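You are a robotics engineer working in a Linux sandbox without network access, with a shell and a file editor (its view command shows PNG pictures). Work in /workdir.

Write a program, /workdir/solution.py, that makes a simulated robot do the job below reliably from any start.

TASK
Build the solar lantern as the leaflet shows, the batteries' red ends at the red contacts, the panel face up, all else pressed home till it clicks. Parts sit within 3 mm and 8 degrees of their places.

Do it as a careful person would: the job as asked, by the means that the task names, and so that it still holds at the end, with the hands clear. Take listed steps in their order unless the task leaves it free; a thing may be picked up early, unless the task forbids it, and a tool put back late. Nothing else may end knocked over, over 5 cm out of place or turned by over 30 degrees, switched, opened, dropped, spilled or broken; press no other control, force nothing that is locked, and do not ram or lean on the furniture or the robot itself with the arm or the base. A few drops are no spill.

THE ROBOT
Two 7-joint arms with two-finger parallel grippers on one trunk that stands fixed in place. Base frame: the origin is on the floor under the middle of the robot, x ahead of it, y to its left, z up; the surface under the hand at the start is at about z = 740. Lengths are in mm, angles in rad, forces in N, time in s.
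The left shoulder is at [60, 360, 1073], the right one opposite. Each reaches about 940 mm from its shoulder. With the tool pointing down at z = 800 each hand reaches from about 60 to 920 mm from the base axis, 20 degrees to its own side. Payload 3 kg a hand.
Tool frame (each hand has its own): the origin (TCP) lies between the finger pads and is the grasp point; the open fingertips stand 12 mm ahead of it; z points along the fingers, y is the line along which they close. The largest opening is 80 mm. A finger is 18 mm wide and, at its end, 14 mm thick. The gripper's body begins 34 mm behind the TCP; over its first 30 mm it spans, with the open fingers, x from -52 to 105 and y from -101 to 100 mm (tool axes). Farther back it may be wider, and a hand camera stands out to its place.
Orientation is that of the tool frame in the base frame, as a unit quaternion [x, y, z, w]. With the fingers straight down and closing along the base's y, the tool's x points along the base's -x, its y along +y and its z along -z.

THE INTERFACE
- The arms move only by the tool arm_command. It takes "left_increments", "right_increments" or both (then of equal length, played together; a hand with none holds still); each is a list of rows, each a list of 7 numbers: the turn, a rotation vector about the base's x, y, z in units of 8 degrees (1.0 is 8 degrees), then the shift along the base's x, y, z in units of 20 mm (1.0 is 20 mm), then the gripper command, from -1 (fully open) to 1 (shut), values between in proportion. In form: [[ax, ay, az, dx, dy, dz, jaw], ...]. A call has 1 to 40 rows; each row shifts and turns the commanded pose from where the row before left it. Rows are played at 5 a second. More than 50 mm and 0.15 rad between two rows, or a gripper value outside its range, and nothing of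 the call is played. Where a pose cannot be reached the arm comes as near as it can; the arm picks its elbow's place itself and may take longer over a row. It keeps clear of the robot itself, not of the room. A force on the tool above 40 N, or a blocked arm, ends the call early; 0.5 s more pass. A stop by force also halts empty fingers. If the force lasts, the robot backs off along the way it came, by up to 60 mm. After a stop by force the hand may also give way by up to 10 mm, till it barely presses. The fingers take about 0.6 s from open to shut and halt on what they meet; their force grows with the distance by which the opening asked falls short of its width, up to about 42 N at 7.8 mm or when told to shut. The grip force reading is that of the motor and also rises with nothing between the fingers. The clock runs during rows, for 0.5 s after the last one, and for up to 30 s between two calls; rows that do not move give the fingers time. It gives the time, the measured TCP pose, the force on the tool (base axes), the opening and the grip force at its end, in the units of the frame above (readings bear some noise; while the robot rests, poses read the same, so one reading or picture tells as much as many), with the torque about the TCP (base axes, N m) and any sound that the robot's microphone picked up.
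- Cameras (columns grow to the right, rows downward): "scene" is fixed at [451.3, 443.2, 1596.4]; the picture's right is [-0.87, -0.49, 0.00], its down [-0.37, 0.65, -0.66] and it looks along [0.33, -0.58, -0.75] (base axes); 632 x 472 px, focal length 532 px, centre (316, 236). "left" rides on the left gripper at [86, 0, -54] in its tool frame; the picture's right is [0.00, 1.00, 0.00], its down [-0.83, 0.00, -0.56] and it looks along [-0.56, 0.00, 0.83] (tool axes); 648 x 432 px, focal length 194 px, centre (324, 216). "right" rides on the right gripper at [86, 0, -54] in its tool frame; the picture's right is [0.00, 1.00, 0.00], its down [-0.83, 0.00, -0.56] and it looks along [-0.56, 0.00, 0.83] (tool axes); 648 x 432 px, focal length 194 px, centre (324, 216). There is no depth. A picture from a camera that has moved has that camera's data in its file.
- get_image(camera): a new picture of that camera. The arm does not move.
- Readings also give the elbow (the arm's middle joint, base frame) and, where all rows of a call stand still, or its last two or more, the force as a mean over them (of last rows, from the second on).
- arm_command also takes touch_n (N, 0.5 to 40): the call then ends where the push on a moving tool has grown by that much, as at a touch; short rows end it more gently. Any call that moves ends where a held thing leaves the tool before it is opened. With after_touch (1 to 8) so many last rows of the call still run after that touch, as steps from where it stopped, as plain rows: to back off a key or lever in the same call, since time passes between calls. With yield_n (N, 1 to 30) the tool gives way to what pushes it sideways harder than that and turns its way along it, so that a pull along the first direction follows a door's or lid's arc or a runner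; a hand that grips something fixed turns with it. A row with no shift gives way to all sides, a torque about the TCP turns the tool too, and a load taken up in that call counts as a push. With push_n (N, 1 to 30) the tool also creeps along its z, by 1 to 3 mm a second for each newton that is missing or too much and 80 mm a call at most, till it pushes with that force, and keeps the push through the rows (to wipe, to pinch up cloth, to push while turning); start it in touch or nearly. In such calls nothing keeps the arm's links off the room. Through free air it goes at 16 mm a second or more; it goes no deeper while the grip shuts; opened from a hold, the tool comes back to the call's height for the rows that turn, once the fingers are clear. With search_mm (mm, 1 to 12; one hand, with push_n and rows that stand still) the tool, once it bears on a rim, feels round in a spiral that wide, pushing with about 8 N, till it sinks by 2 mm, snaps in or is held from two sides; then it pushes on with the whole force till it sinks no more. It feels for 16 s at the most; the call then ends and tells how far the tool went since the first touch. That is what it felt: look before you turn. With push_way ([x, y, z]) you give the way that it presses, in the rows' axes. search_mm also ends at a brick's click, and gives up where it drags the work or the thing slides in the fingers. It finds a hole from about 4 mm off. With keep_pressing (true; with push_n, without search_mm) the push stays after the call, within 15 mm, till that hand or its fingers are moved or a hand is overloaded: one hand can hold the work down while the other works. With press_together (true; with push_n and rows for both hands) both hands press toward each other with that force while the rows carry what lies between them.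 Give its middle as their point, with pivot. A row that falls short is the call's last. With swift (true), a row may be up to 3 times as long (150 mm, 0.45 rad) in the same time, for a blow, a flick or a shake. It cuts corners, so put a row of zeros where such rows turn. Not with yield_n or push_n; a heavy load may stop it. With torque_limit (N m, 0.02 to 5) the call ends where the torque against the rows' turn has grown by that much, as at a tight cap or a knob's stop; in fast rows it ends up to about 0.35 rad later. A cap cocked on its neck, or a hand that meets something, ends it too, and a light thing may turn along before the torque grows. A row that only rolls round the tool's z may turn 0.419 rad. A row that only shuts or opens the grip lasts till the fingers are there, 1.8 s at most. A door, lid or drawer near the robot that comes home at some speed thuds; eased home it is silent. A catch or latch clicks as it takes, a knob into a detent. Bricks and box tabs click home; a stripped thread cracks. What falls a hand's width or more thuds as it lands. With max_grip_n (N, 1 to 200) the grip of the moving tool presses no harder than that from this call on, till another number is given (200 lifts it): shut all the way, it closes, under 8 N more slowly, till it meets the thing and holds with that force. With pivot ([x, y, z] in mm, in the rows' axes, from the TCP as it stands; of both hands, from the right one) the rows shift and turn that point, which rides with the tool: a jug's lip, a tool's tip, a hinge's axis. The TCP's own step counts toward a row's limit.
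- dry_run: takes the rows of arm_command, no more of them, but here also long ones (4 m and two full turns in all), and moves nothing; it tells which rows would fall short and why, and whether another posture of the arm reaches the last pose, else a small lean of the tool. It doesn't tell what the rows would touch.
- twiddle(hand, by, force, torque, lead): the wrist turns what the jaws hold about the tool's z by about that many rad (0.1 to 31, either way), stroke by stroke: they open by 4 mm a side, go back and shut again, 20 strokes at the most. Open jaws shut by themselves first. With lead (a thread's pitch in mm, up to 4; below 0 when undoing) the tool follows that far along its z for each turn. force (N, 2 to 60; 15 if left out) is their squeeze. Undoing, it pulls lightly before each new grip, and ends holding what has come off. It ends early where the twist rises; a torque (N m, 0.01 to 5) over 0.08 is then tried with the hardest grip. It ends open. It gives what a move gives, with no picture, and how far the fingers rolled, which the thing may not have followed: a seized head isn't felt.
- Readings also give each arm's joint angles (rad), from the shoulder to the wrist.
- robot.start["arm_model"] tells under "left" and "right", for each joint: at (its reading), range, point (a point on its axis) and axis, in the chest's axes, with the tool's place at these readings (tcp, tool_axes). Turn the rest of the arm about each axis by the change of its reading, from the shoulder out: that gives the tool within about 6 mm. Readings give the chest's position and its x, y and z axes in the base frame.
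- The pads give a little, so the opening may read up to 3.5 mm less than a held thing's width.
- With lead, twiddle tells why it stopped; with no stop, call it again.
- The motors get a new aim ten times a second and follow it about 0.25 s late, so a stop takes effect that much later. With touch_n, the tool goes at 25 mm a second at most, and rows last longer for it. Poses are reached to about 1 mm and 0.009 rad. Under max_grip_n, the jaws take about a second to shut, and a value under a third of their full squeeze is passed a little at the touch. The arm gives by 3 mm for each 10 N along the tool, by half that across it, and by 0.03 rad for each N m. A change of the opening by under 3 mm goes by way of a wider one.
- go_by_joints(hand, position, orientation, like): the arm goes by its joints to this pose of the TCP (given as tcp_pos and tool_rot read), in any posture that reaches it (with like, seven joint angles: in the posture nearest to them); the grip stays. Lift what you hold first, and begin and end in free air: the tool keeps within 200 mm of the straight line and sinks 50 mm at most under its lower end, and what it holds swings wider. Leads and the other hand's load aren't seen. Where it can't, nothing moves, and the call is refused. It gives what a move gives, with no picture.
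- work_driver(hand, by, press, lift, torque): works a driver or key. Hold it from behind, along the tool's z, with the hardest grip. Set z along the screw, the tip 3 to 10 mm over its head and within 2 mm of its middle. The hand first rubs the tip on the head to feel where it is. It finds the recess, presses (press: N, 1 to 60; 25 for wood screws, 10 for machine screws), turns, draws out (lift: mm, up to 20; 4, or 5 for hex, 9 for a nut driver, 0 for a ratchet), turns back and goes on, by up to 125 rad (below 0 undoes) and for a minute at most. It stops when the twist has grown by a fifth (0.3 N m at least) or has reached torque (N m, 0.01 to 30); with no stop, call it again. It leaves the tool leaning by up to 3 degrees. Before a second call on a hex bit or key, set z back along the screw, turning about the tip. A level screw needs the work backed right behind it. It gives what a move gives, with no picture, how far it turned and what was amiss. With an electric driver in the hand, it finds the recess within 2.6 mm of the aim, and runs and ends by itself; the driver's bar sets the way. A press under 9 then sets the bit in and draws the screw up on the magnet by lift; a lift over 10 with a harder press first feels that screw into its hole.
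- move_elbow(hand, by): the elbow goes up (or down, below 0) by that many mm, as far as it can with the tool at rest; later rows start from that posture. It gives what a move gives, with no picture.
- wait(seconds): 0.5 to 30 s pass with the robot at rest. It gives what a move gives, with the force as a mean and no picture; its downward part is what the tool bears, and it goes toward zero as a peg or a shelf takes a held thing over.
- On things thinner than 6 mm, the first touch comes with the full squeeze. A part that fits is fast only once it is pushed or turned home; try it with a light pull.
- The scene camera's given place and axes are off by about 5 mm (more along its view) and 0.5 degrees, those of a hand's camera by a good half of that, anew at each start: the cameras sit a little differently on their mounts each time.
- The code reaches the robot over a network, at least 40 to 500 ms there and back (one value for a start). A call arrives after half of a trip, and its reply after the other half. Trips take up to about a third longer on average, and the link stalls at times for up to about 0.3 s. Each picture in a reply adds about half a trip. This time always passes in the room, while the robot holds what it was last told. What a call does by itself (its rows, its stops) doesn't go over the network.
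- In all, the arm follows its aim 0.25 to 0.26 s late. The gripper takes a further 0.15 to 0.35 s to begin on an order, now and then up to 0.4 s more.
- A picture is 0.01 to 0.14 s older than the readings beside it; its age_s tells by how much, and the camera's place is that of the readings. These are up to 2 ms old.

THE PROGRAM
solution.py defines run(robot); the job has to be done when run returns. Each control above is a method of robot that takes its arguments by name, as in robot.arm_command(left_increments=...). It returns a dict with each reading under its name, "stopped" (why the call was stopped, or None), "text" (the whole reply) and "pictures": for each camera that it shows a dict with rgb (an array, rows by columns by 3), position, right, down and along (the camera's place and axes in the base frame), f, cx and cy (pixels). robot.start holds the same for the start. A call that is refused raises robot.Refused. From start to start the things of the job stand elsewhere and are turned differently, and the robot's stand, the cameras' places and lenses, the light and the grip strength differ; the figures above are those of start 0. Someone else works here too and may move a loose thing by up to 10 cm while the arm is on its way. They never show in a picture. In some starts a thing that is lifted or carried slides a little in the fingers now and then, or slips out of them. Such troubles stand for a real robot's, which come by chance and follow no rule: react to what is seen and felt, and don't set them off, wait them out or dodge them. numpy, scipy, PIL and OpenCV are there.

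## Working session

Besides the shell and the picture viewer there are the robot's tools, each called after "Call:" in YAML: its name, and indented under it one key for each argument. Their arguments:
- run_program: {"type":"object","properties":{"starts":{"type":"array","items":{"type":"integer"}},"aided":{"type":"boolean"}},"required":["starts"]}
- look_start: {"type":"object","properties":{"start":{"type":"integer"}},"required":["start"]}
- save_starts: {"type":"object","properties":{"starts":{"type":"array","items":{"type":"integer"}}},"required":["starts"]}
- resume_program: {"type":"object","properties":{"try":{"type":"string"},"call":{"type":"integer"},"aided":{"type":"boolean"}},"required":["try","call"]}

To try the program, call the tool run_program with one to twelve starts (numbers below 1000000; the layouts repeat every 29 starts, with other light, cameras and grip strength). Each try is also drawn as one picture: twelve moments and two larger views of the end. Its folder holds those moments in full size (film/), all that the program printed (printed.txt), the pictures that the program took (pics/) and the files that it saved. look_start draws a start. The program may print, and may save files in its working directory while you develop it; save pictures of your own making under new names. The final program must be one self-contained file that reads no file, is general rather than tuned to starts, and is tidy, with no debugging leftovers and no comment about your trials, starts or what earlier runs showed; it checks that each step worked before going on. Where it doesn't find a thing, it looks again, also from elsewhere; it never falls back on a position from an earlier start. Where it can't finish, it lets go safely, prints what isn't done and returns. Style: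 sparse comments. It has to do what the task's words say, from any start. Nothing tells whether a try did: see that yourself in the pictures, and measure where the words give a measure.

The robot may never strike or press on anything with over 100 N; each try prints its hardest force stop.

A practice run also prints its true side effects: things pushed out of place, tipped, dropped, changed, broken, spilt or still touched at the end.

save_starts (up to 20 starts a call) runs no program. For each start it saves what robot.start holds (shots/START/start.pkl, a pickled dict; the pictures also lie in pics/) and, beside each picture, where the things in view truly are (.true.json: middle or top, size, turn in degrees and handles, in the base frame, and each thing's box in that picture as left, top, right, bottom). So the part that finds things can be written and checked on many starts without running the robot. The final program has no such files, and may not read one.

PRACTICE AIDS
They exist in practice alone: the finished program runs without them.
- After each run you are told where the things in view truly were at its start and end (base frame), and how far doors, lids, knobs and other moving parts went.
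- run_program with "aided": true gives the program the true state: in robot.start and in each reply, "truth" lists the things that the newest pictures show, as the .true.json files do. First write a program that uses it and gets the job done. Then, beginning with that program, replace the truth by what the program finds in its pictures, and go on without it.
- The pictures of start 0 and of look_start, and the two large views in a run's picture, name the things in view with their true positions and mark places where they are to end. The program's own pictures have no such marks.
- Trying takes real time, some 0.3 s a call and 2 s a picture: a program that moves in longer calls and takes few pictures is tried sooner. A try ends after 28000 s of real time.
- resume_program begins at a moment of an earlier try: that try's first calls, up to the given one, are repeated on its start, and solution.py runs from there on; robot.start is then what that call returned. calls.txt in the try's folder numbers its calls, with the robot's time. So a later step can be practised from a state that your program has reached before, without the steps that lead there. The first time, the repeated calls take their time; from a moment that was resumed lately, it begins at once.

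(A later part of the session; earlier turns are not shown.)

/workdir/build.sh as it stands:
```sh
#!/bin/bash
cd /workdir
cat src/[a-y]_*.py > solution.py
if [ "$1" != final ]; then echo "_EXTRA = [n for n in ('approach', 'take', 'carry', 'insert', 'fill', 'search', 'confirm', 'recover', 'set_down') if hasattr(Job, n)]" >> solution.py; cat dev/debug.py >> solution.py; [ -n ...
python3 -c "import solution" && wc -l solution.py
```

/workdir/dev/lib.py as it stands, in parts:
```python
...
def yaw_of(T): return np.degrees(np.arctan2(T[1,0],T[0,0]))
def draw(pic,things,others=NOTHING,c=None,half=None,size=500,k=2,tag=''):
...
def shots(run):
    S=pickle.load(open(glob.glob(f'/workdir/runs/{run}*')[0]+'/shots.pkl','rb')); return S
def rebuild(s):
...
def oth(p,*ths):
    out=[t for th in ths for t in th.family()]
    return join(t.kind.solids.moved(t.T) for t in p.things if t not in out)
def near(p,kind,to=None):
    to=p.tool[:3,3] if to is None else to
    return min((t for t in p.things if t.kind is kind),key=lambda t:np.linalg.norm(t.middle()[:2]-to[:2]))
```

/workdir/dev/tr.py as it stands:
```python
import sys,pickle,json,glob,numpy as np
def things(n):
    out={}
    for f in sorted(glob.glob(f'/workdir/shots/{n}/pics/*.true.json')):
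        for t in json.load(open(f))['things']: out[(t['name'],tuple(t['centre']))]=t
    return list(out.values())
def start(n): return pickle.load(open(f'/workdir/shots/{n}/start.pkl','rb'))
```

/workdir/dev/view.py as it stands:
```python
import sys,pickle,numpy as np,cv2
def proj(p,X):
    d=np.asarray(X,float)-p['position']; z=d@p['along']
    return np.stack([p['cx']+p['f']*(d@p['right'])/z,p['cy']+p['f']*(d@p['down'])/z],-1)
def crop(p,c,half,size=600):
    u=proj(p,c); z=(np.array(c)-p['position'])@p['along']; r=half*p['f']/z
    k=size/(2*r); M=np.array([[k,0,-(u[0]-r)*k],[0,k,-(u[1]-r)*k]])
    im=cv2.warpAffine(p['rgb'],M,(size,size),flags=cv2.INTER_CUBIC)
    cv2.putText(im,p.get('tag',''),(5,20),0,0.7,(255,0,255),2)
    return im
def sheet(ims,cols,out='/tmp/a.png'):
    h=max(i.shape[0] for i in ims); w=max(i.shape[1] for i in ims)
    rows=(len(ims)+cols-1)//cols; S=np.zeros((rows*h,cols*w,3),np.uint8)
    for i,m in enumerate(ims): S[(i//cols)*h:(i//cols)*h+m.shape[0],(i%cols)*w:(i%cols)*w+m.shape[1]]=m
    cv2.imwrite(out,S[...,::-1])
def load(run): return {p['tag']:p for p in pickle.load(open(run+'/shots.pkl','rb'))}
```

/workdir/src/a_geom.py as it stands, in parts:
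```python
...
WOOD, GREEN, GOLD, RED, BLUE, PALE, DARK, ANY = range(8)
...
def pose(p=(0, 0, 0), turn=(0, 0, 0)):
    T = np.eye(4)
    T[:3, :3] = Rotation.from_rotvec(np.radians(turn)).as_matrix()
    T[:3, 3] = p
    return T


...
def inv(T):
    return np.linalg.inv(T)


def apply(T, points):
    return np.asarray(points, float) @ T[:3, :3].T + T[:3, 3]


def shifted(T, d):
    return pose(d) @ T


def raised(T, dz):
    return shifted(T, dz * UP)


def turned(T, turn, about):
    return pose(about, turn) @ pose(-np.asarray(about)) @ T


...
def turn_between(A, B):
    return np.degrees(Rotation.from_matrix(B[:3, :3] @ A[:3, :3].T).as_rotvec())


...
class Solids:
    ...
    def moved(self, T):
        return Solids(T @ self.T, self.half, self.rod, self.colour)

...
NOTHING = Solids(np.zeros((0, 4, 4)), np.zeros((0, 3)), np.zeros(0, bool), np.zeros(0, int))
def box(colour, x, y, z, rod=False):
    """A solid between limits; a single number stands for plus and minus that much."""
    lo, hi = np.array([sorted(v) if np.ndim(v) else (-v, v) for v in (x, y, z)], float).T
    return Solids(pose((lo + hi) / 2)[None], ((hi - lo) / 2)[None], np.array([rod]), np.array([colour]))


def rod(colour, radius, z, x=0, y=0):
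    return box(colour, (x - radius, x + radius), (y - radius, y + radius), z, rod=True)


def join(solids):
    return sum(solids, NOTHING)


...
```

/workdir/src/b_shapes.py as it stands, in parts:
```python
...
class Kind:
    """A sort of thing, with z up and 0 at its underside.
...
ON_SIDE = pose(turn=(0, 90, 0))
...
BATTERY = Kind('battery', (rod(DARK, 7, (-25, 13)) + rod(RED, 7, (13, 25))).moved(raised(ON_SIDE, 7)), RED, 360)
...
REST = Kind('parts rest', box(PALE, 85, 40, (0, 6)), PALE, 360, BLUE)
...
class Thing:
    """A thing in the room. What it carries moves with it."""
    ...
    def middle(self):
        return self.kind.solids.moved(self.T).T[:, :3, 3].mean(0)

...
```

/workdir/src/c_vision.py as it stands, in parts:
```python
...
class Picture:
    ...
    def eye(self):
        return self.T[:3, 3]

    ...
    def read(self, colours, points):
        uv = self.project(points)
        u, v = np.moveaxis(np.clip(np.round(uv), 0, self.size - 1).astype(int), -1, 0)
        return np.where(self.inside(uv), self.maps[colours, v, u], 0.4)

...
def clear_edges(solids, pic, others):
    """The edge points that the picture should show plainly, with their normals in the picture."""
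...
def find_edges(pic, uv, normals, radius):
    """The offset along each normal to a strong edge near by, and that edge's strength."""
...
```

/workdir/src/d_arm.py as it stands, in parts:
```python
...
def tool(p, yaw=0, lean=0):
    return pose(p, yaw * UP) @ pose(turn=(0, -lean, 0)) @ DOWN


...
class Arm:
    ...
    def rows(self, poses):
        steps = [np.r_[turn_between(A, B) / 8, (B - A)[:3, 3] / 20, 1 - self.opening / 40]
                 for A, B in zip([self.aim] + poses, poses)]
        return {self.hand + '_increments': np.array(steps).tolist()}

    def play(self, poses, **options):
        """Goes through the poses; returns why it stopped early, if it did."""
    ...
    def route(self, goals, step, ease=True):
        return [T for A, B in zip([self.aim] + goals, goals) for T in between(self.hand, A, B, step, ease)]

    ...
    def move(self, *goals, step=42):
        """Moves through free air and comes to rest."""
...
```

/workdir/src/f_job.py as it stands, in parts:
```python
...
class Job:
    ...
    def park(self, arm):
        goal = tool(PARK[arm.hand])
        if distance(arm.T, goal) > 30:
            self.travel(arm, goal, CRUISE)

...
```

View /tmp/a.png

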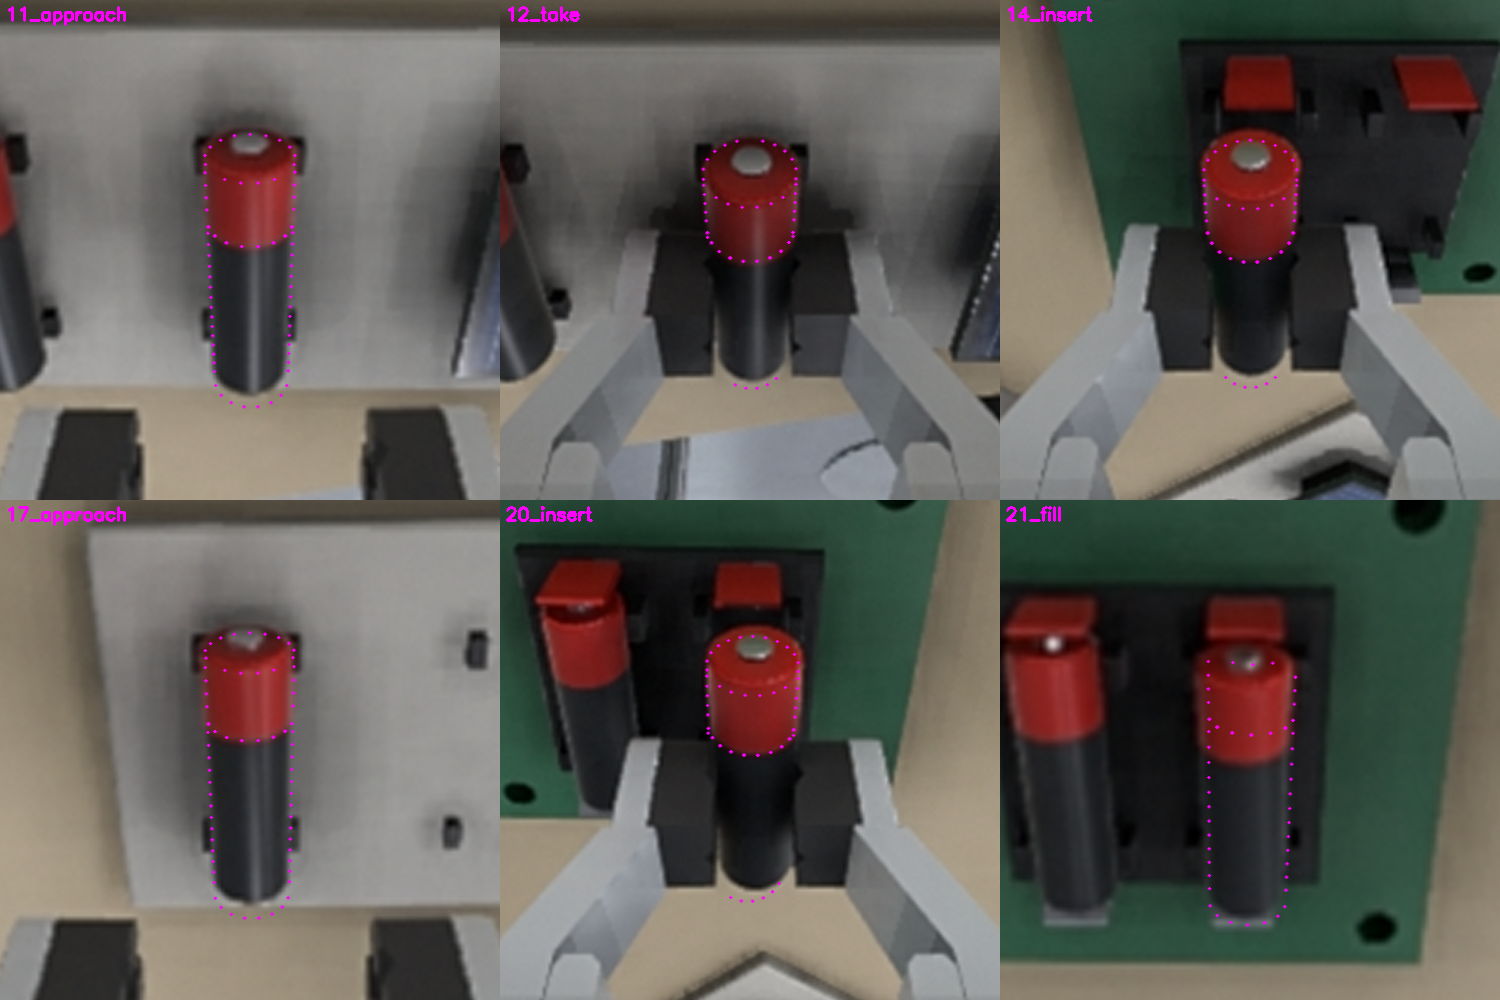

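```bash
cd /workdir; cat >> dev/lib.py <<'E'
def dims(make,par,groups,free_pose=(1,1,0,0,0,1),radii=(4,3,2,1.5,1.5,1.5),quiet=False):
    """groups: list of [T, [(pic,others),...], free_pose?]; fits par and each T."""
    keys=list(par); par=dict(par)
    for radius in radii:
        S0=make(par); dS=[make({**par,k:par[k]+.01}) for k in keys]; rows=[]; offs=[]; n=len(keys)+6*len(groups)
        for gi,g in enumerate(groups):
            T=g[0]
            for pic,others in g[1]:
                W=S0.moved(T); P,uv,N=clear_edges(W,pic,others)
                if not len(P): continue
                q=np.einsum('mji,mnj->mni',W.T[:,:3,:3],P[None]-W.T[:,None,:3,3])/W.half[:,None]
                aq=np.abs(q); srt=np.sort(aq,2)
                rad=np.hypot(q[...,0],q[...,1])
                e=np.where(W.rod[:,None],np.abs(rad-1)+np.maximum(aq[...,2]-1,0)*5,np.abs(srt[...,2]-1)+np.abs(srt[...,1]-1))
                own=e.argmin(0); qq=q[own,np.arange(len(P))]
                off,st=find_edges(pic,uv,N,radius)
                c=apply(inv(pic.T),P); gg=np.c_[N,-(N*c[:,:2]).sum(1)/c[:,2]]*pic.f/c[:,2:]; way=gg@pic.T[:3,:3].T
                J=np.zeros((len(P),n))
                for k,S in enumerate(dS):
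                    M=S.moved(T); P2=np.einsum('nij,nj->ni',M.T[own,:3,:3],qq*M.half[own])+M.T[own,:3,3]
                    J[:,k]=((P2-P)/.01*way).sum(1)
                J[:,len(keys)+6*gi:len(keys)+6*gi+6]=np.c_[way,np.radians(np.cross(P-T[:3,3],way))]*np.array(g[2] if len(g)>2 else free_pose)
                rows.append(J[st>6]); offs.append(off[st>6])
        J=np.vstack(rows); off=np.concatenate(offs); x=np.zeros(n)
        for sc in (radius,radius/2,radius/3,radius/4,radius/4):
            Wt=J.T/(1+((off-J@x)/sc)**2); H=Wt@J+np.eye(n)*.5; x=np.linalg.solve(H,Wt@off)
        for k,key in enumerate(keys): par[key]+=x[k]
        for gi,g in enumerate(groups):
            d=x[len(keys)+6*gi:][:6]; g[0]=shifted(turned(g[0],d[3:],g[0][:3,3]),d[:3])
    sd=np.sqrt(np.diag(np.linalg.inv(H)))*.4
    print('med',np.median(abs(off-J@x)).round(2),len(off),' '.join(f'{k}={par[k]:.2f}±{s:.2f}' for k,s in zip(keys,sd)))
    if not quiet:
        for g in groups: print('   ',g[0][:3,3],round(yaw_of(g[0]),1))
    return par
E
cat > /tmp/v.py <<'E'
exec(open('/workdir/dev/lib.py').read())
S=shots('009'); P=[rebuild(s) for s in S[:22]]
for p in P[:10]:
    p.camera.fix=[s['fix'] for s in S[10:] if s['cam']=='right'][0] if p.tag[0] in '56789' else p.camera.fix
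make=lambda q:(rod(DARK,q['r'],(q['a'],q['b']))+rod(RED,q['r'],(q['b'],q['c']))+rod(PALE,q['n'],(q['c'],25))).moved(raised(ON_SIDE,7))
groups=[]
for i,c in (((10,11,12),(617.3,148.4)),):
  for c in ((617.3,148.4),(629.7,191.7)):
    T=pose((*c,746),(0,0,-16))
    groups.append([T,[(P[j],oth(P[j],near(P[j],BATTERY,T[:3,3]))) for j in (10,11)]+[(P[j],NOTHING) for j in range(5,10)]])
par=dims(make,dict(r=7,a=-24.5,b=9.6,c=22.5,n=2.7),groups)
ims=[]
for j in (10,11,12):
    b=Thing(Kind('',make(par),RED,360),groups[0][0]); ims.append(draw(P[j],[b],NOTHING,b.middle(),42))
print(P[11].things[5].kind.name)
r=near(P[11],REST); make2=lambda q: box(PALE,q['x'],q['y'],(0,q['z']))
g=[[r.T,[(P[j],NOTHING) for j in (5,6,7,8,9,10,11)]]]; dims(make2,dict(x=85,y=40,z=6),g)
for gg in groups: print((inv(g[0][0])@gg[0])[:3,3])
sheet(ims,3)
E
python3 /tmp/v.py
```

```text
med 0.24 405 r=6.73±0.03 a=-21.95±0.27 b=12.20±0.26 c=24.88±0.26 n=0.42±0.40
    [614.01 149.22 746.  ] -16.0
    [626.6  192.77 746.  ] -16.1
battery
med 0.36 370 x=84.93±0.09 y=39.18±0.06 z=5.15±0.12
    [611.32 134.08 740.  ] -105.9
[-15.3   -1.57   6.  ]
[-60.63  -1.4    6.  ]
```

View /tmp/a.png

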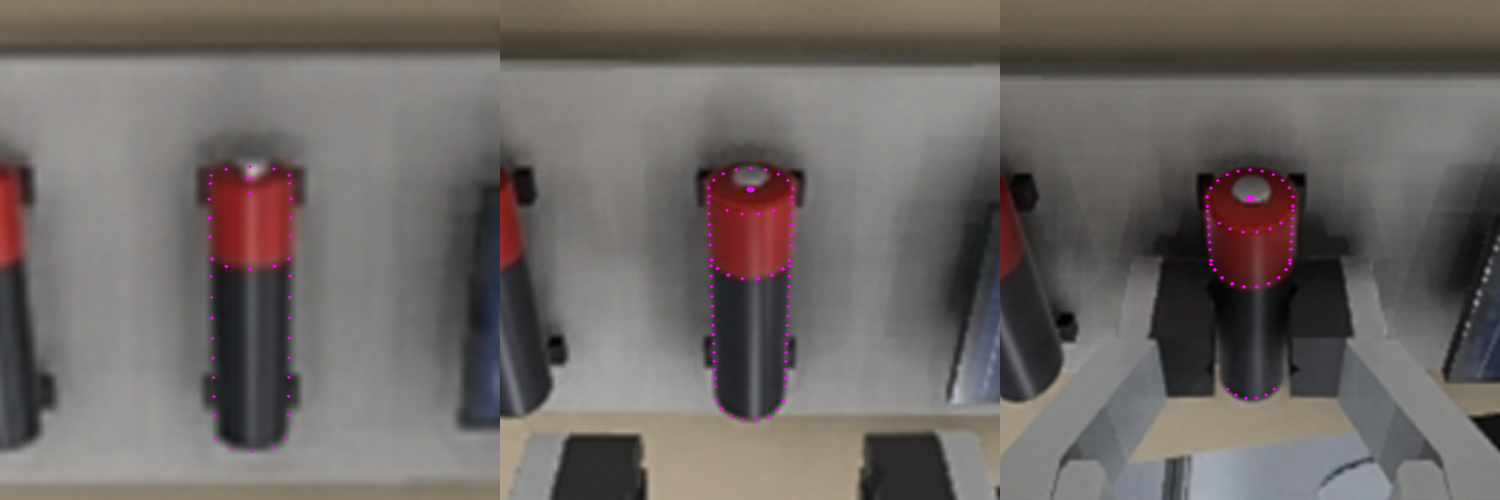

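```bash
cd /workdir; sed -n 26,46p runs/009_start18/calls.txt | cut -c1-260; cat > dev/x_align.py <<'E'

def _run(robot):
    job = Job(robot); arm = job.arms[1]
    job.park(job.arms[0])
    for P, yaw in (((700, -100, 900), -60), ((800, -150, 900), 10)):
        G = tool(P, yaw, 5)
        arm.move(raised(G, 40)); arm.move(G, step=10)
        def say(t): print(t, 'err', (arm.T - arm.aim)[:3, 3], 'pos', (arm.T - G)[:3, 3], 'rot', turn_between(arm.aim, arm.T))
        say('arrive')
        for _ in range(2): arm.play([arm.aim] * 3); say('hold')
        for ax in ((1, 0, 0), (0, 1, 0)):
            for d in (.5, .5, .5, .5, -.5, -.5, -.5, -.5):
                arm.play([shifted(arm.aim, np.array(ax) * d)]); say(f'step {ax} {d}')
        for d in (-3, -3, -3):
            arm.play(arm.route([raised(arm.aim, d)], 1.4, False)); say('down')
        for k in range(3):
            A = arm.aim
            arm.play([shifted(A, (0, 0, 1.5)), shifted(A, (0, 0, -1)), shifted(A, (0, 0, .5)), A]); say('dither z')
        for k in range(3):
            A = arm.aim
            arm.play([shifted(A, d) for d in ((2, 2, 0), (-1.6, -1.6, 0), (1.2, 1.2, 0), (-.8, -.8, 0), (.4, .4, 0), (0, 0, 0))]); say('dither xy')
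E
./build.sh dev/x_align.py
```

```text
26 81.5 s arm_command
27 81.8 s get_image
28 83.0 s arm_command
29 84.0 s arm_command
30 85.0 s arm_command
31 86.0 s arm_command
32 88.5 s arm_command
33 89.5 s arm_command
34 90.8 s arm_command
35 91.1 s get_image
36 93.1 s arm_command
37 96.5 s arm_command
38 96.8 s get_image
39 98.6 s arm_command
40 98.9 s get_image
41 100.0 s arm_command
42 101.0 s arm_command
43 102.0 s arm_command
44 103.0 s arm_command
45 104.7 s arm_command
46 107.0 s arm_command
1168 solution.py
```

Call:
run_program:
  starts: [1,2,5]
  aided: true

```text
start 1: the program ran to its end; ended at 82 s after 59 calls; force stops 0; side effects: none; picture: runs/010_start1/film.png
truly, at the start (base frame, mm): lantern foot middle [794.0, -117.0, 756.0], turned -101.0 degrees; lantern solar panel middle [688.0, 58.0, 756.0], turned -84.0 degrees; red-ended battery middle [677.0, 162.0, 753.0], turned 6.0 degrees; red-ended battery middle [682.0, 117.0, 753.0], turned 6.0 degrees; lamp unit middle [859.0, 42.0, 774.0], turned -83.0 degrees; opal shade middle [824.0, 155.0, 776.0], turned -124.0 degrees; corner post middle [815.0, -256.0, 804.0], turned -61.0 degrees; corner post middle [834.0, -291.0, 804.0], turned -61.0 degrees; corner post middle [853.0, -326.0, 804.0], turned -61.0 degrees; corner post middle [873.0, -362.0, 804.0], turned -61.0 degrees; lantern roof middle [609.0, -261.0, 754.0], turned -79.0 degrees; panel frame middle [702.0, -420.0, 748.0], turned -69.0 degrees; parts rest middle [684.0, 102.0, 747.0], turned -84.0 degrees; post holder middle [844.0, -309.0, 752.0], turned -61.0 degrees
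truly, at the end (base frame, mm): lantern foot middle [794.0, -117.0, 756.0], turned -101.0 degrees; lantern solar panel middle [688.0, 58.0, 756.0], turned -84.0 degrees; red-ended battery middle [677.0, 162.0, 753.0], turned 6.0 degrees; red-ended battery middle [682.0, 117.0, 753.0], turned 6.0 degrees; lamp unit middle [859.0, 42.0, 774.0], turned -83.0 degrees; opal shade middle [824.0, 155.0, 776.0], turned -124.0 degrees; corner post middle [815.0, -256.0, 804.0], turned -61.0 degrees; corner post middle [834.0, -291.0, 804.0], turned -61.0 degrees; corner post middle [853.0, -326.0, 804.0], turned -61.0 degrees; corner post middle [873.0, -362.0, 804.0], turned -61.0 degrees; lantern roof middle [609.0, -261.0, 754.0], turned -79.0 degrees; panel frame middle [702.0, -420.0, 748.0], turned -69.0 degrees; post holder middle [844.0, -309.0, 752.0], turned -61.0 degrees; leaflet middle [1052.0, -105.0, 873.0], turned -99.0 degrees; parts rest middle [684.0, 102.0, 747.0], turned -84.0 degrees
-0.1]
dither z err [-0.2 -0.6  1.1] pos [-0.2 -0.6 -7.9] rot [-0.1  0.1 -0.1]
dither z err [ 0.  -0.4  0.1] pos [ 0.  -0.4 -8.9] rot [-0.1  0.1 -0.1]
dither xy err [ 0.2 -0.4  0.2] pos [ 0.2 -0.4 -8.8] rot [-0.1  0.1 -0.1]
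dither xy err [ 0.7 -0.3 -0.1] pos [ 0.7 -0.3 -9.1] rot [-0.1  0.1 -0.1]
dither xy err [-0.4 -0.8  0.4] pos [-0.4 -0.8 -8.6] rot [-0.1  0.1 -0.1]
arrive err [0.6 0.4 0.4] pos [0.6 0.4 0.4] rot [-0.1  0.   0.2]
hold err [0.6 0.4 0.5] pos [0.6 0.4 0.5] rot [-0.1  0.   0.2]
hold err [0.5 0.4 0.5] pos [0.5 0.4 0.5] rot [-0.1  0.   0.2]
step (1, 0, 0) 0.5 err [0.  0.4 0.5] pos [0.5 0.4 0.5] rot [0.  0.1 0.2]
step (1, 0, 0) 0.5 err [ 0.6 -0.2  0.3] pos [ 1.6 -0.2  0.3] rot [0.  0.1 0.1]
step (1, 0, 0) 0.5 err [ 0.2 -0.2  0.4] pos [ 1.7 -0.2  0.4] rot [-0.1  0.   0.2]
step (1, 0, 0) 0.5 err [ 0.9 -1.2  0.2] pos [ 2.9 -1.2  0.2] rot [0.  0.1 0.1]
step (1, 0, 0) -0.5 err [ 0.3 -0.5  0.6] pos [ 1.8 -0.5  0.6] rot [-0.1  0.   0.2]
step (1, 0, 0) -0.5 err [ 0.8 -0.5  0.4] pos [ 1.8 -0.5  0.4] rot [0.  0.1 0.2]
step (1, 0, 0) -0.5 err [ 0.8 -0.7 -0.3] pos [ 1.3 -0.7 -0.3] rot [-0.1 -0.1  0.1]
step (1, 0, 0) -0.5 err [ 0.2 -0.6  0.8] pos [ 0.2 -0.6  0.8] rot [-0.1 -0.1  0.2]
step (0, 1, 0) 0.5 err [-0.2 -0.3 -0.1] pos [-0.2  0.2 -0.1] rot [-0.1  0.   0.2]
step (0, 1, 0) 0.5 err [-0.4  0.4  0. ] pos [-0.4  1.4  0. ] rot [-0.1  0.   0.2]
step (0, 1, 0) 0.5 err [-0.4 -0.1  0. ] pos [-0.4  1.4  0. ] rot [0.  0.1 0.2]
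step (0, 1, 0) 0.5 err [-0.4 -0.6  0. ] pos [-0.4  1.4  0. ] rot [-0.1  0.   0.2]
step (0, 1, 0) -0.5 err [-0.4 -0.1  0. ] pos [-0.4  1.4  0. ] rot [-0.1  0.   0.2]
step (0, 1, 0) -0.5 err [-0.4  0.3  0. ] pos [-0.4  1.3  0. ] rot [-0.1  0.   0.2]
step (0, 1, 0) -0.5 err [-0.4  0.8  0. ] pos [-0.4  1.3  0. ] rot [-0.1  0.   0.2]
step (0, 1, 0) -0.5 err [-0.3  0.1 -0.1] pos [-0.3  0.1 -0.1] rot [0.  0.1 0.1]
down err [-0.3  0.3  0.7] pos [-0.3  0.3 -2.3] rot [-0.1  0.   0.2]
down err [0.6 0.5 0.9] pos [ 0.6  0.5 -5.1] rot [-0.1  0.   0.2]
down err [0.8 0.4 0.6] pos [ 0.8  0.4 -8.4] rot [-0.1  0.   0.2]
dither z err [0.9 0.4 1. ] pos [ 0.9  0.4 -8. ] rot [0.  0.1 0.2]
dither z err [-0.2  0.1  0.3] pos [-0.2  0.1 -8.7] rot [0.  0.1 0.2]
dither z err [-0.2 -0.1  0.7] pos [-0.2 -0.1 -8.3] rot [-0.1  0.   0.2]
dither xy err [0.8 0.2 0.2] pos [ 0.8  0.2 -8.8] rot [-0.1  0.   0.2]
dither xy err [1.2 0.6 0.1] pos [ 1.2  0.6 -8.9] rot [-0.1  0.   0.2]
dither xy err [ 0.5 -0.2  0.6] pos [ 0.5 -0.2 -8.4] rot [0.  0.1 0.2]
[82|68] END pictures 0 calls 59

start 2: the program ran to its end; ended at 90 s after 59 calls; force stops 0; side effects: none; picture: runs/010_start2/film.png
truly, at the start (base frame, mm): lantern foot middle [707.0, -108.0, 756.0], turned -88.0 degrees; lantern solar panel middle [680.0, 71.0, 756.0], turned -80.0 degrees; red-ended battery middle [662.0, 173.0, 753.0], turned 10.0 degrees; red-ended battery middle [670.0, 129.0, 753.0], turned 10.0 degrees; lamp unit middle [788.0, 29.0, 774.0], turned -92.0 degrees; opal shade middle [803.0, 216.0, 776.0], turned -101.0 degrees; corner post middle [801.0, -242.0, 804.0], turned -74.0 degrees; corner post middle [812.0, -280.0, 804.0], turned -74.0 degrees; corner post middle [823.0, -319.0, 804.0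], turned -74.0 degrees; corner post middle [834.0, -357.0, 804.0], turned -74.0 degrees; lantern roof middle [630.0, -264.0, 754.0], turned -66.0 degrees; panel frame middle [683.0, -420.0, 748.0], turned -80.0 degrees; parts rest middle [672.0, 114.0, 747.0], turned -80.0 degrees; post holder middle [818.0, -300.0, 752.0], turned -74.0 degrees
truly, at the end (base frame, mm): lantern foot middle [707.0, -108.0, 756.0], turned -88.0 degrees; lantern solar panel middle [680.0, 71.0, 756.0], turned -80.0 degrees; red-ended battery middle [662.0, 173.0, 753.0], turned 10.0 degrees; red-ended battery middle [670.0, 129.0, 753.0], turned 10.0 degrees; lamp unit middle [788.0, 29.0, 774.0], turned -92.0 degrees; opal shade middle [803.0, 216.0, 776.0], turned -101.0 degrees; corner post middle [801.0, -242.0, 804.0], turned -74.0 degrees; corner post middle [812.0, -280.0, 804.0], turned -74.0 degrees; corner post middle [823.0, -319.0, 804.0], turned -74.0 degrees; corner post middle [834.0, -357.0, 804.0], turned -74.0 degrees; lantern roof middle [630.0, -264.0, 754.0], turned -66.0 degrees; panel frame middle [683.0, -420.0, 748.0], turned -80.0 degrees; post holder middle [818.0, -300.0, 752.0], turned -74.0 degrees; leaflet middle [1052.0, -130.0, 873.0], turned -102.0 degrees; parts rest middle [672.0, 114.0, 747.0], turned -80.0 degrees
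  0.  -9.5] rot [ 0.2 -0.1  0.2]
dither z err [ 0.3  0.1 -0.1] pos [ 0.3  0.1 -9.1] rot [ 0.2 -0.1  0.2]
dither xy err [ 1.3 -0.1 -0.4] pos [ 1.3 -0.1 -9.4] rot [ 0.2 -0.1  0.2]
dither xy err [ 0.4 -0.2  0.3] pos [ 0.4 -0.2 -8.7] rot [ 0.2 -0.1  0.2]
dither xy err [0.3 0.4 1.1] pos [ 0.3  0.4 -7.9] rot [ 0.2 -0.1  0.2]
arrive err [-0.4  0.5 -0.8] pos [-0.4  0.5 -0.8] rot [-0.1  0.  -0. ]
hold err [-0.4  0.6 -0.6] pos [-0.4  0.6 -0.6] rot [-0.1  0.  -0. ]
hold err [-0.4  0.6 -0.6] pos [-0.4  0.6 -0.6] rot [-0.1  0.  -0. ]
step (1, 0, 0) 0.5 err [-0.7  0.2 -1.9] pos [-0.2  0.2 -1.9] rot [-0.1  0.  -0. ]
step (1, 0, 0) 0.5 err [-1.2 -0.6 -0.4] pos [-0.2 -0.6 -0.4] rot [-0.1  0.  -0. ]
step (1, 0, 0) 0.5 err [-0.8 -0.3 -1. ] pos [ 0.7 -0.3 -1. ] rot [-0.1  0.  -0. ]
step (1, 0, 0) 0.5 err [-0.4 -0.2  0.3] pos [ 1.6 -0.2  0.3] rot [-0.1  0.  -0. ]
step (1, 0, 0) -0.5 err [ 0.1 -0.3  0.2] pos [ 1.6 -0.3  0.2] rot [-0.1  0.  -0. ]
step (1, 0, 0) -0.5 err [ 0.3 -1.3 -0.3] pos [ 1.3 -1.3 -0.3] rot [-0.1  0.  -0. ]
step (1, 0, 0) -0.5 err [ 0.8 -1.2 -0.3] pos [ 1.3 -1.2 -0.3] rot [-0.1  0.  -0. ]
step (1, 0, 0) -0.5 err [ 0.  -0.2  1.2] pos [ 0.  -0.2  1.2] rot [-0.1 -0.1 -0. ]
step (0, 1, 0) 0.5 err [ 0.1 -0.8  1.1] pos [ 0.1 -0.3  1.1] rot [-0.1  0.  -0. ]
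step (0, 1, 0) 0.5 err [-0.2 -0.9 -0.5] pos [-0.2  0.1 -0.5] rot [-0.1  0.  -0. ]
step (0, 1, 0) 0.5 err [0.7 0.2 0. ] pos [0.7 1.7 0. ] rot [-0.1  0.  -0. ]
step (0, 1, 0) 0.5 err [0.4 0.8 0.2] pos [0.4 2.8 0.2] rot [-0.1  0.  -0. ]
step (0, 1, 0) -0.5 err [-0.3  0.  -0.1] pos [-0.3  1.5 -0.1] rot [-0.1 -0.1 -0. ]
step (0, 1, 0) -0.5 err [-0.3 -0.9 -0.3] pos [-0.3  0.1 -0.3] rot [-0.1  0.  -0. ]
step (0, 1, 0) -0.5 err [-0.3 -0.3  0. ] pos [-0.3  0.2  0. ] rot [-0.1  0.  -0. ]
step (0, 1, 0) -0.5 err [ 0.8 -0.4 -0.5] pos [ 0.8 -0.4 -0.5] rot [-0.1  0.  -0. ]
down err [ 0.2 -0.5 -0.3] pos [ 0.2 -0.5 -3.3] rot [-0.1  0.  -0. ]
down err [ 0.2 -0.5  0.5] pos [ 0.2 -0.5 -5.5] rot [-0.1  0.  -0. ]
down err [0.3 0.4 1.1] pos [ 0.3  0.4 -7.9] rot [-0.1  0.  -0. ]
dither z err [0.3 0.3 1.1] pos [ 0.3  0.3 -7.9] rot [-0.1  0.  -0. ]
dither z err [-0.1  0.4  0. ] pos [-0.1  0.4 -9. ] rot [-0.1  0.  -0. ]
dither z err [-0.1  0.3  0. ] pos [-0.1  0.3 -9. ] rot [-0.1  0.  -0. ]
dither xy err [-0.3  0.1 -0.1] pos [-0.3  0.1 -9.1] rot [-0.1  0.  -0. ]
dither xy err [-0.3  0.4  0.7] pos [-0.3  0.4 -8.3] rot [-0.1  0.  -0. ]
dither xy err [ 0.7 -0.2 -0.7] pos [ 0.7 -0.2 -9.7] rot [-0.1  0.  -0. ]
[90|76] END pictures 0 calls 59

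start 5: the program ran to its end; ended at 70 s after 59 calls; force stops 0; side effects: none; picture: runs/010_start5/film.png
truly, at the start (base frame, mm): lantern foot middle [781.0, -102.0, 756.0], turned -100.0 degrees; lantern solar panel middle [686.0, 107.0, 756.0], turned -51.0 degrees; red-ended battery middle [621.0, 188.0, 753.0], turned 39.0 degrees; red-ended battery middle [649.0, 153.0, 753.0], turned 39.0 degrees; lamp unit middle [865.0, 30.0, 774.0], turned -70.0 degrees; opal shade middle [900.0, 202.0, 776.0], turned -75.0 degrees; corner post middle [845.0, -295.0, 804.0], turned -103.0 degrees; corner post middle [835.0, -334.0, 804.0], turned -103.0 degrees; corner post middle [826.0, -373.0, 804.0], turned -103.0 degrees; corner post middle [817.0, -412.0, 804.0], turned -103.0 degrees; lantern roof middle [667.0, -260.0, 754.0], turned -73.0 degrees; panel frame middle [590.0, -378.0, 748.0], turned -98.0 degrees; parts rest middle [659.0, 141.0, 747.0], turned -51.0 degrees; post holder middle [831.0, -354.0, 752.0], turned -103.0 degrees
truly, at the end (base frame, mm): lantern foot middle [781.0, -102.0, 756.0], turned -100.0 degrees; lantern solar panel middle [686.0, 107.0, 756.0], turned -51.0 degrees; red-ended battery middle [621.0, 188.0, 753.0], turned 39.0 degrees; red-ended battery middle [649.0, 153.0, 753.0], turned 39.0 degrees; lamp unit middle [865.0, 30.0, 774.0], turned -70.0 degrees; opal shade middle [900.0, 202.0, 776.0], turned -75.0 degrees; corner post middle [845.0, -295.0, 804.0], turned -103.0 degrees; corner post middle [835.0, -334.0, 804.0], turned -103.0 degrees; corner post middle [826.0, -373.0, 804.0], turned -103.0 degrees; corner post middle [817.0, -412.0, 804.0], turned -103.0 degrees; lantern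 roof middle [667.0, -260.0, 754.0], turned -73.0 degrees; panel frame middle [590.0, -378.0, 748.0], turned -98.0 degrees; post holder middle [831.0, -354.0, 752.0], turned -103.0 degrees; leaflet middle [1066.0, -11.0, 873.0], turned -86.0 degrees; parts rest middle [659.0, 141.0, 747.0], turned -51.0 degrees
.2  0.1] pos [ 0.2 -0.2 -8.9] rot [0.1 0.  0.2]
dither z err [ 0.2 -0.2 -0.9] pos [ 0.2 -0.2 -9.9] rot [0.1 0.  0.2]
dither xy err [ 0.1 -0.3  0. ] pos [ 0.1 -0.3 -9. ] rot [0.1 0.  0.2]
dither xy err [-0.9 -1.  -0.2] pos [-0.9 -1.  -9.2] rot [0.1 0.  0.2]
dither xy err [-0.7  0.7  0.5] pos [-0.7  0.7 -8.5] rot [0.1 0.  0.2]
arrive err [ 0.   0.1 -0.9] pos [ 0.   0.1 -0.9] rot [ 0.1  0.2 -0.2]
hold err [ 0.   0.1 -0.9] pos [ 0.   0.1 -0.9] rot [ 0.1  0.2 -0.2]
hold err [ 0.   0.1 -1. ] pos [ 0.   0.1 -1. ] rot [ 0.1  0.2 -0.2]
step (1, 0, 0) 0.5 err [ 0.2  0.8 -1.5] pos [ 0.7  0.8 -1.5] rot [ 0.   0.3 -0.2]
step (1, 0, 0) 0.5 err [ 0.   0.5 -0.3] pos [ 1.   0.5 -0.3] rot [ 0.1  0.1 -0.2]
step (1, 0, 0) 0.5 err [-0.5  0.5 -0.4] pos [ 1.   0.5 -0.4] rot [ 0.1  0.1 -0.2]
step (1, 0, 0) 0.5 err [ 0.1 -0.3 -0.8] pos [ 2.1 -0.3 -0.8] rot [ 0.   0.2 -0.2]
step (1, 0, 0) -0.5 err [-0.5  0.4 -0.3] pos [ 1.   0.4 -0.3] rot [ 0.   0.1 -0.2]
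step (1, 0, 0) -0.5 err [-0.1  0.4 -0.5] pos [ 0.9  0.4 -0.5] rot [ 0.   0.1 -0.2]
step (1, 0, 0) -0.5 err [-0.3  0.9 -0.1] pos [ 0.2  0.9 -0.1] rot [ 0.   0.1 -0.2]
step (1, 0, 0) -0.5 err [-0.3 -0.5 -0.6] pos [-0.3 -0.5 -0.6] rot [ 0.   0.1 -0.2]
step (0, 1, 0) 0.5 err [-0.2  0.4  0.2] pos [-0.2  0.9  0.2] rot [ 0.1  0.3 -0.2]
step (0, 1, 0) 0.5 err [-0.5  0.7  0.1] pos [-0.5  1.7  0.1] rot [ 0.   0.2 -0.2]
step (0, 1, 0) 0.5 err [-0.5  0.1  0.2] pos [-0.5  1.6  0.2] rot [ 0.   0.2 -0.2]
step (0, 1, 0) 0.5 err [-0.5 -0.4  0.1] pos [-0.5  1.6  0.1] rot [ 0.   0.2 -0.2]
step (0, 1, 0) -0.5 err [ 0.1 -0.7  1.4] pos [0.1 0.8 1.4] rot [ 0.   0.2 -0.2]
step (0, 1, 0) -0.5 err [ 0.1 -0.1  1.4] pos [0.1 0.9 1.4] rot [ 0.   0.2 -0.2]
step (0, 1, 0) -0.5 err [0.1 0.4 1.3] pos [0.1 0.9 1.3] rot [ 0.   0.2 -0.2]
step (0, 1, 0) -0.5 err [0.  0.7 0.2] pos [0.  0.7 0.2] rot [ 0.   0.2 -0.2]
down err [0.1 0.1 0.4] pos [ 0.1  0.1 -2.6] rot [ 0.   0.2 -0.2]
down err [0.4 0.  1.2] pos [ 0.4  0.  -4.8] rot [ 0.   0.2 -0.2]
down err [-0.7  0.4  0.9] pos [-0.7  0.4 -8.1] rot [ 0.   0.2 -0.2]
dither z err [ 0.4 -0.4 -0.2] pos [ 0.4 -0.4 -9.2] rot [ 0.   0.2 -0.2]
dither z err [ 0.5 -0.2  0.3] pos [ 0.5 -0.2 -8.7] rot [ 0.   0.2 -0.2]
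dither z err [ 0.3 -0.1  0.5] pos [ 0.3 -0.1 -8.5] rot [ 0.   0.2 -0.2]
dither xy err [-0.4  0.  -0.3] pos [-0.4  0.  -9.3] rot [ 0.   0.2 -0.2]
dither xy err [-0.1  0.3  0. ] pos [-0.1  0.3 -9. ] rot [ 0.   0.2 -0.2]
dither xy err [-0.8  0.  -0.4] pos [-0.8  0.  -9.4] rot [ 0.   0.2 -0.2]
[70|61] END pictures 0 calls 59
```

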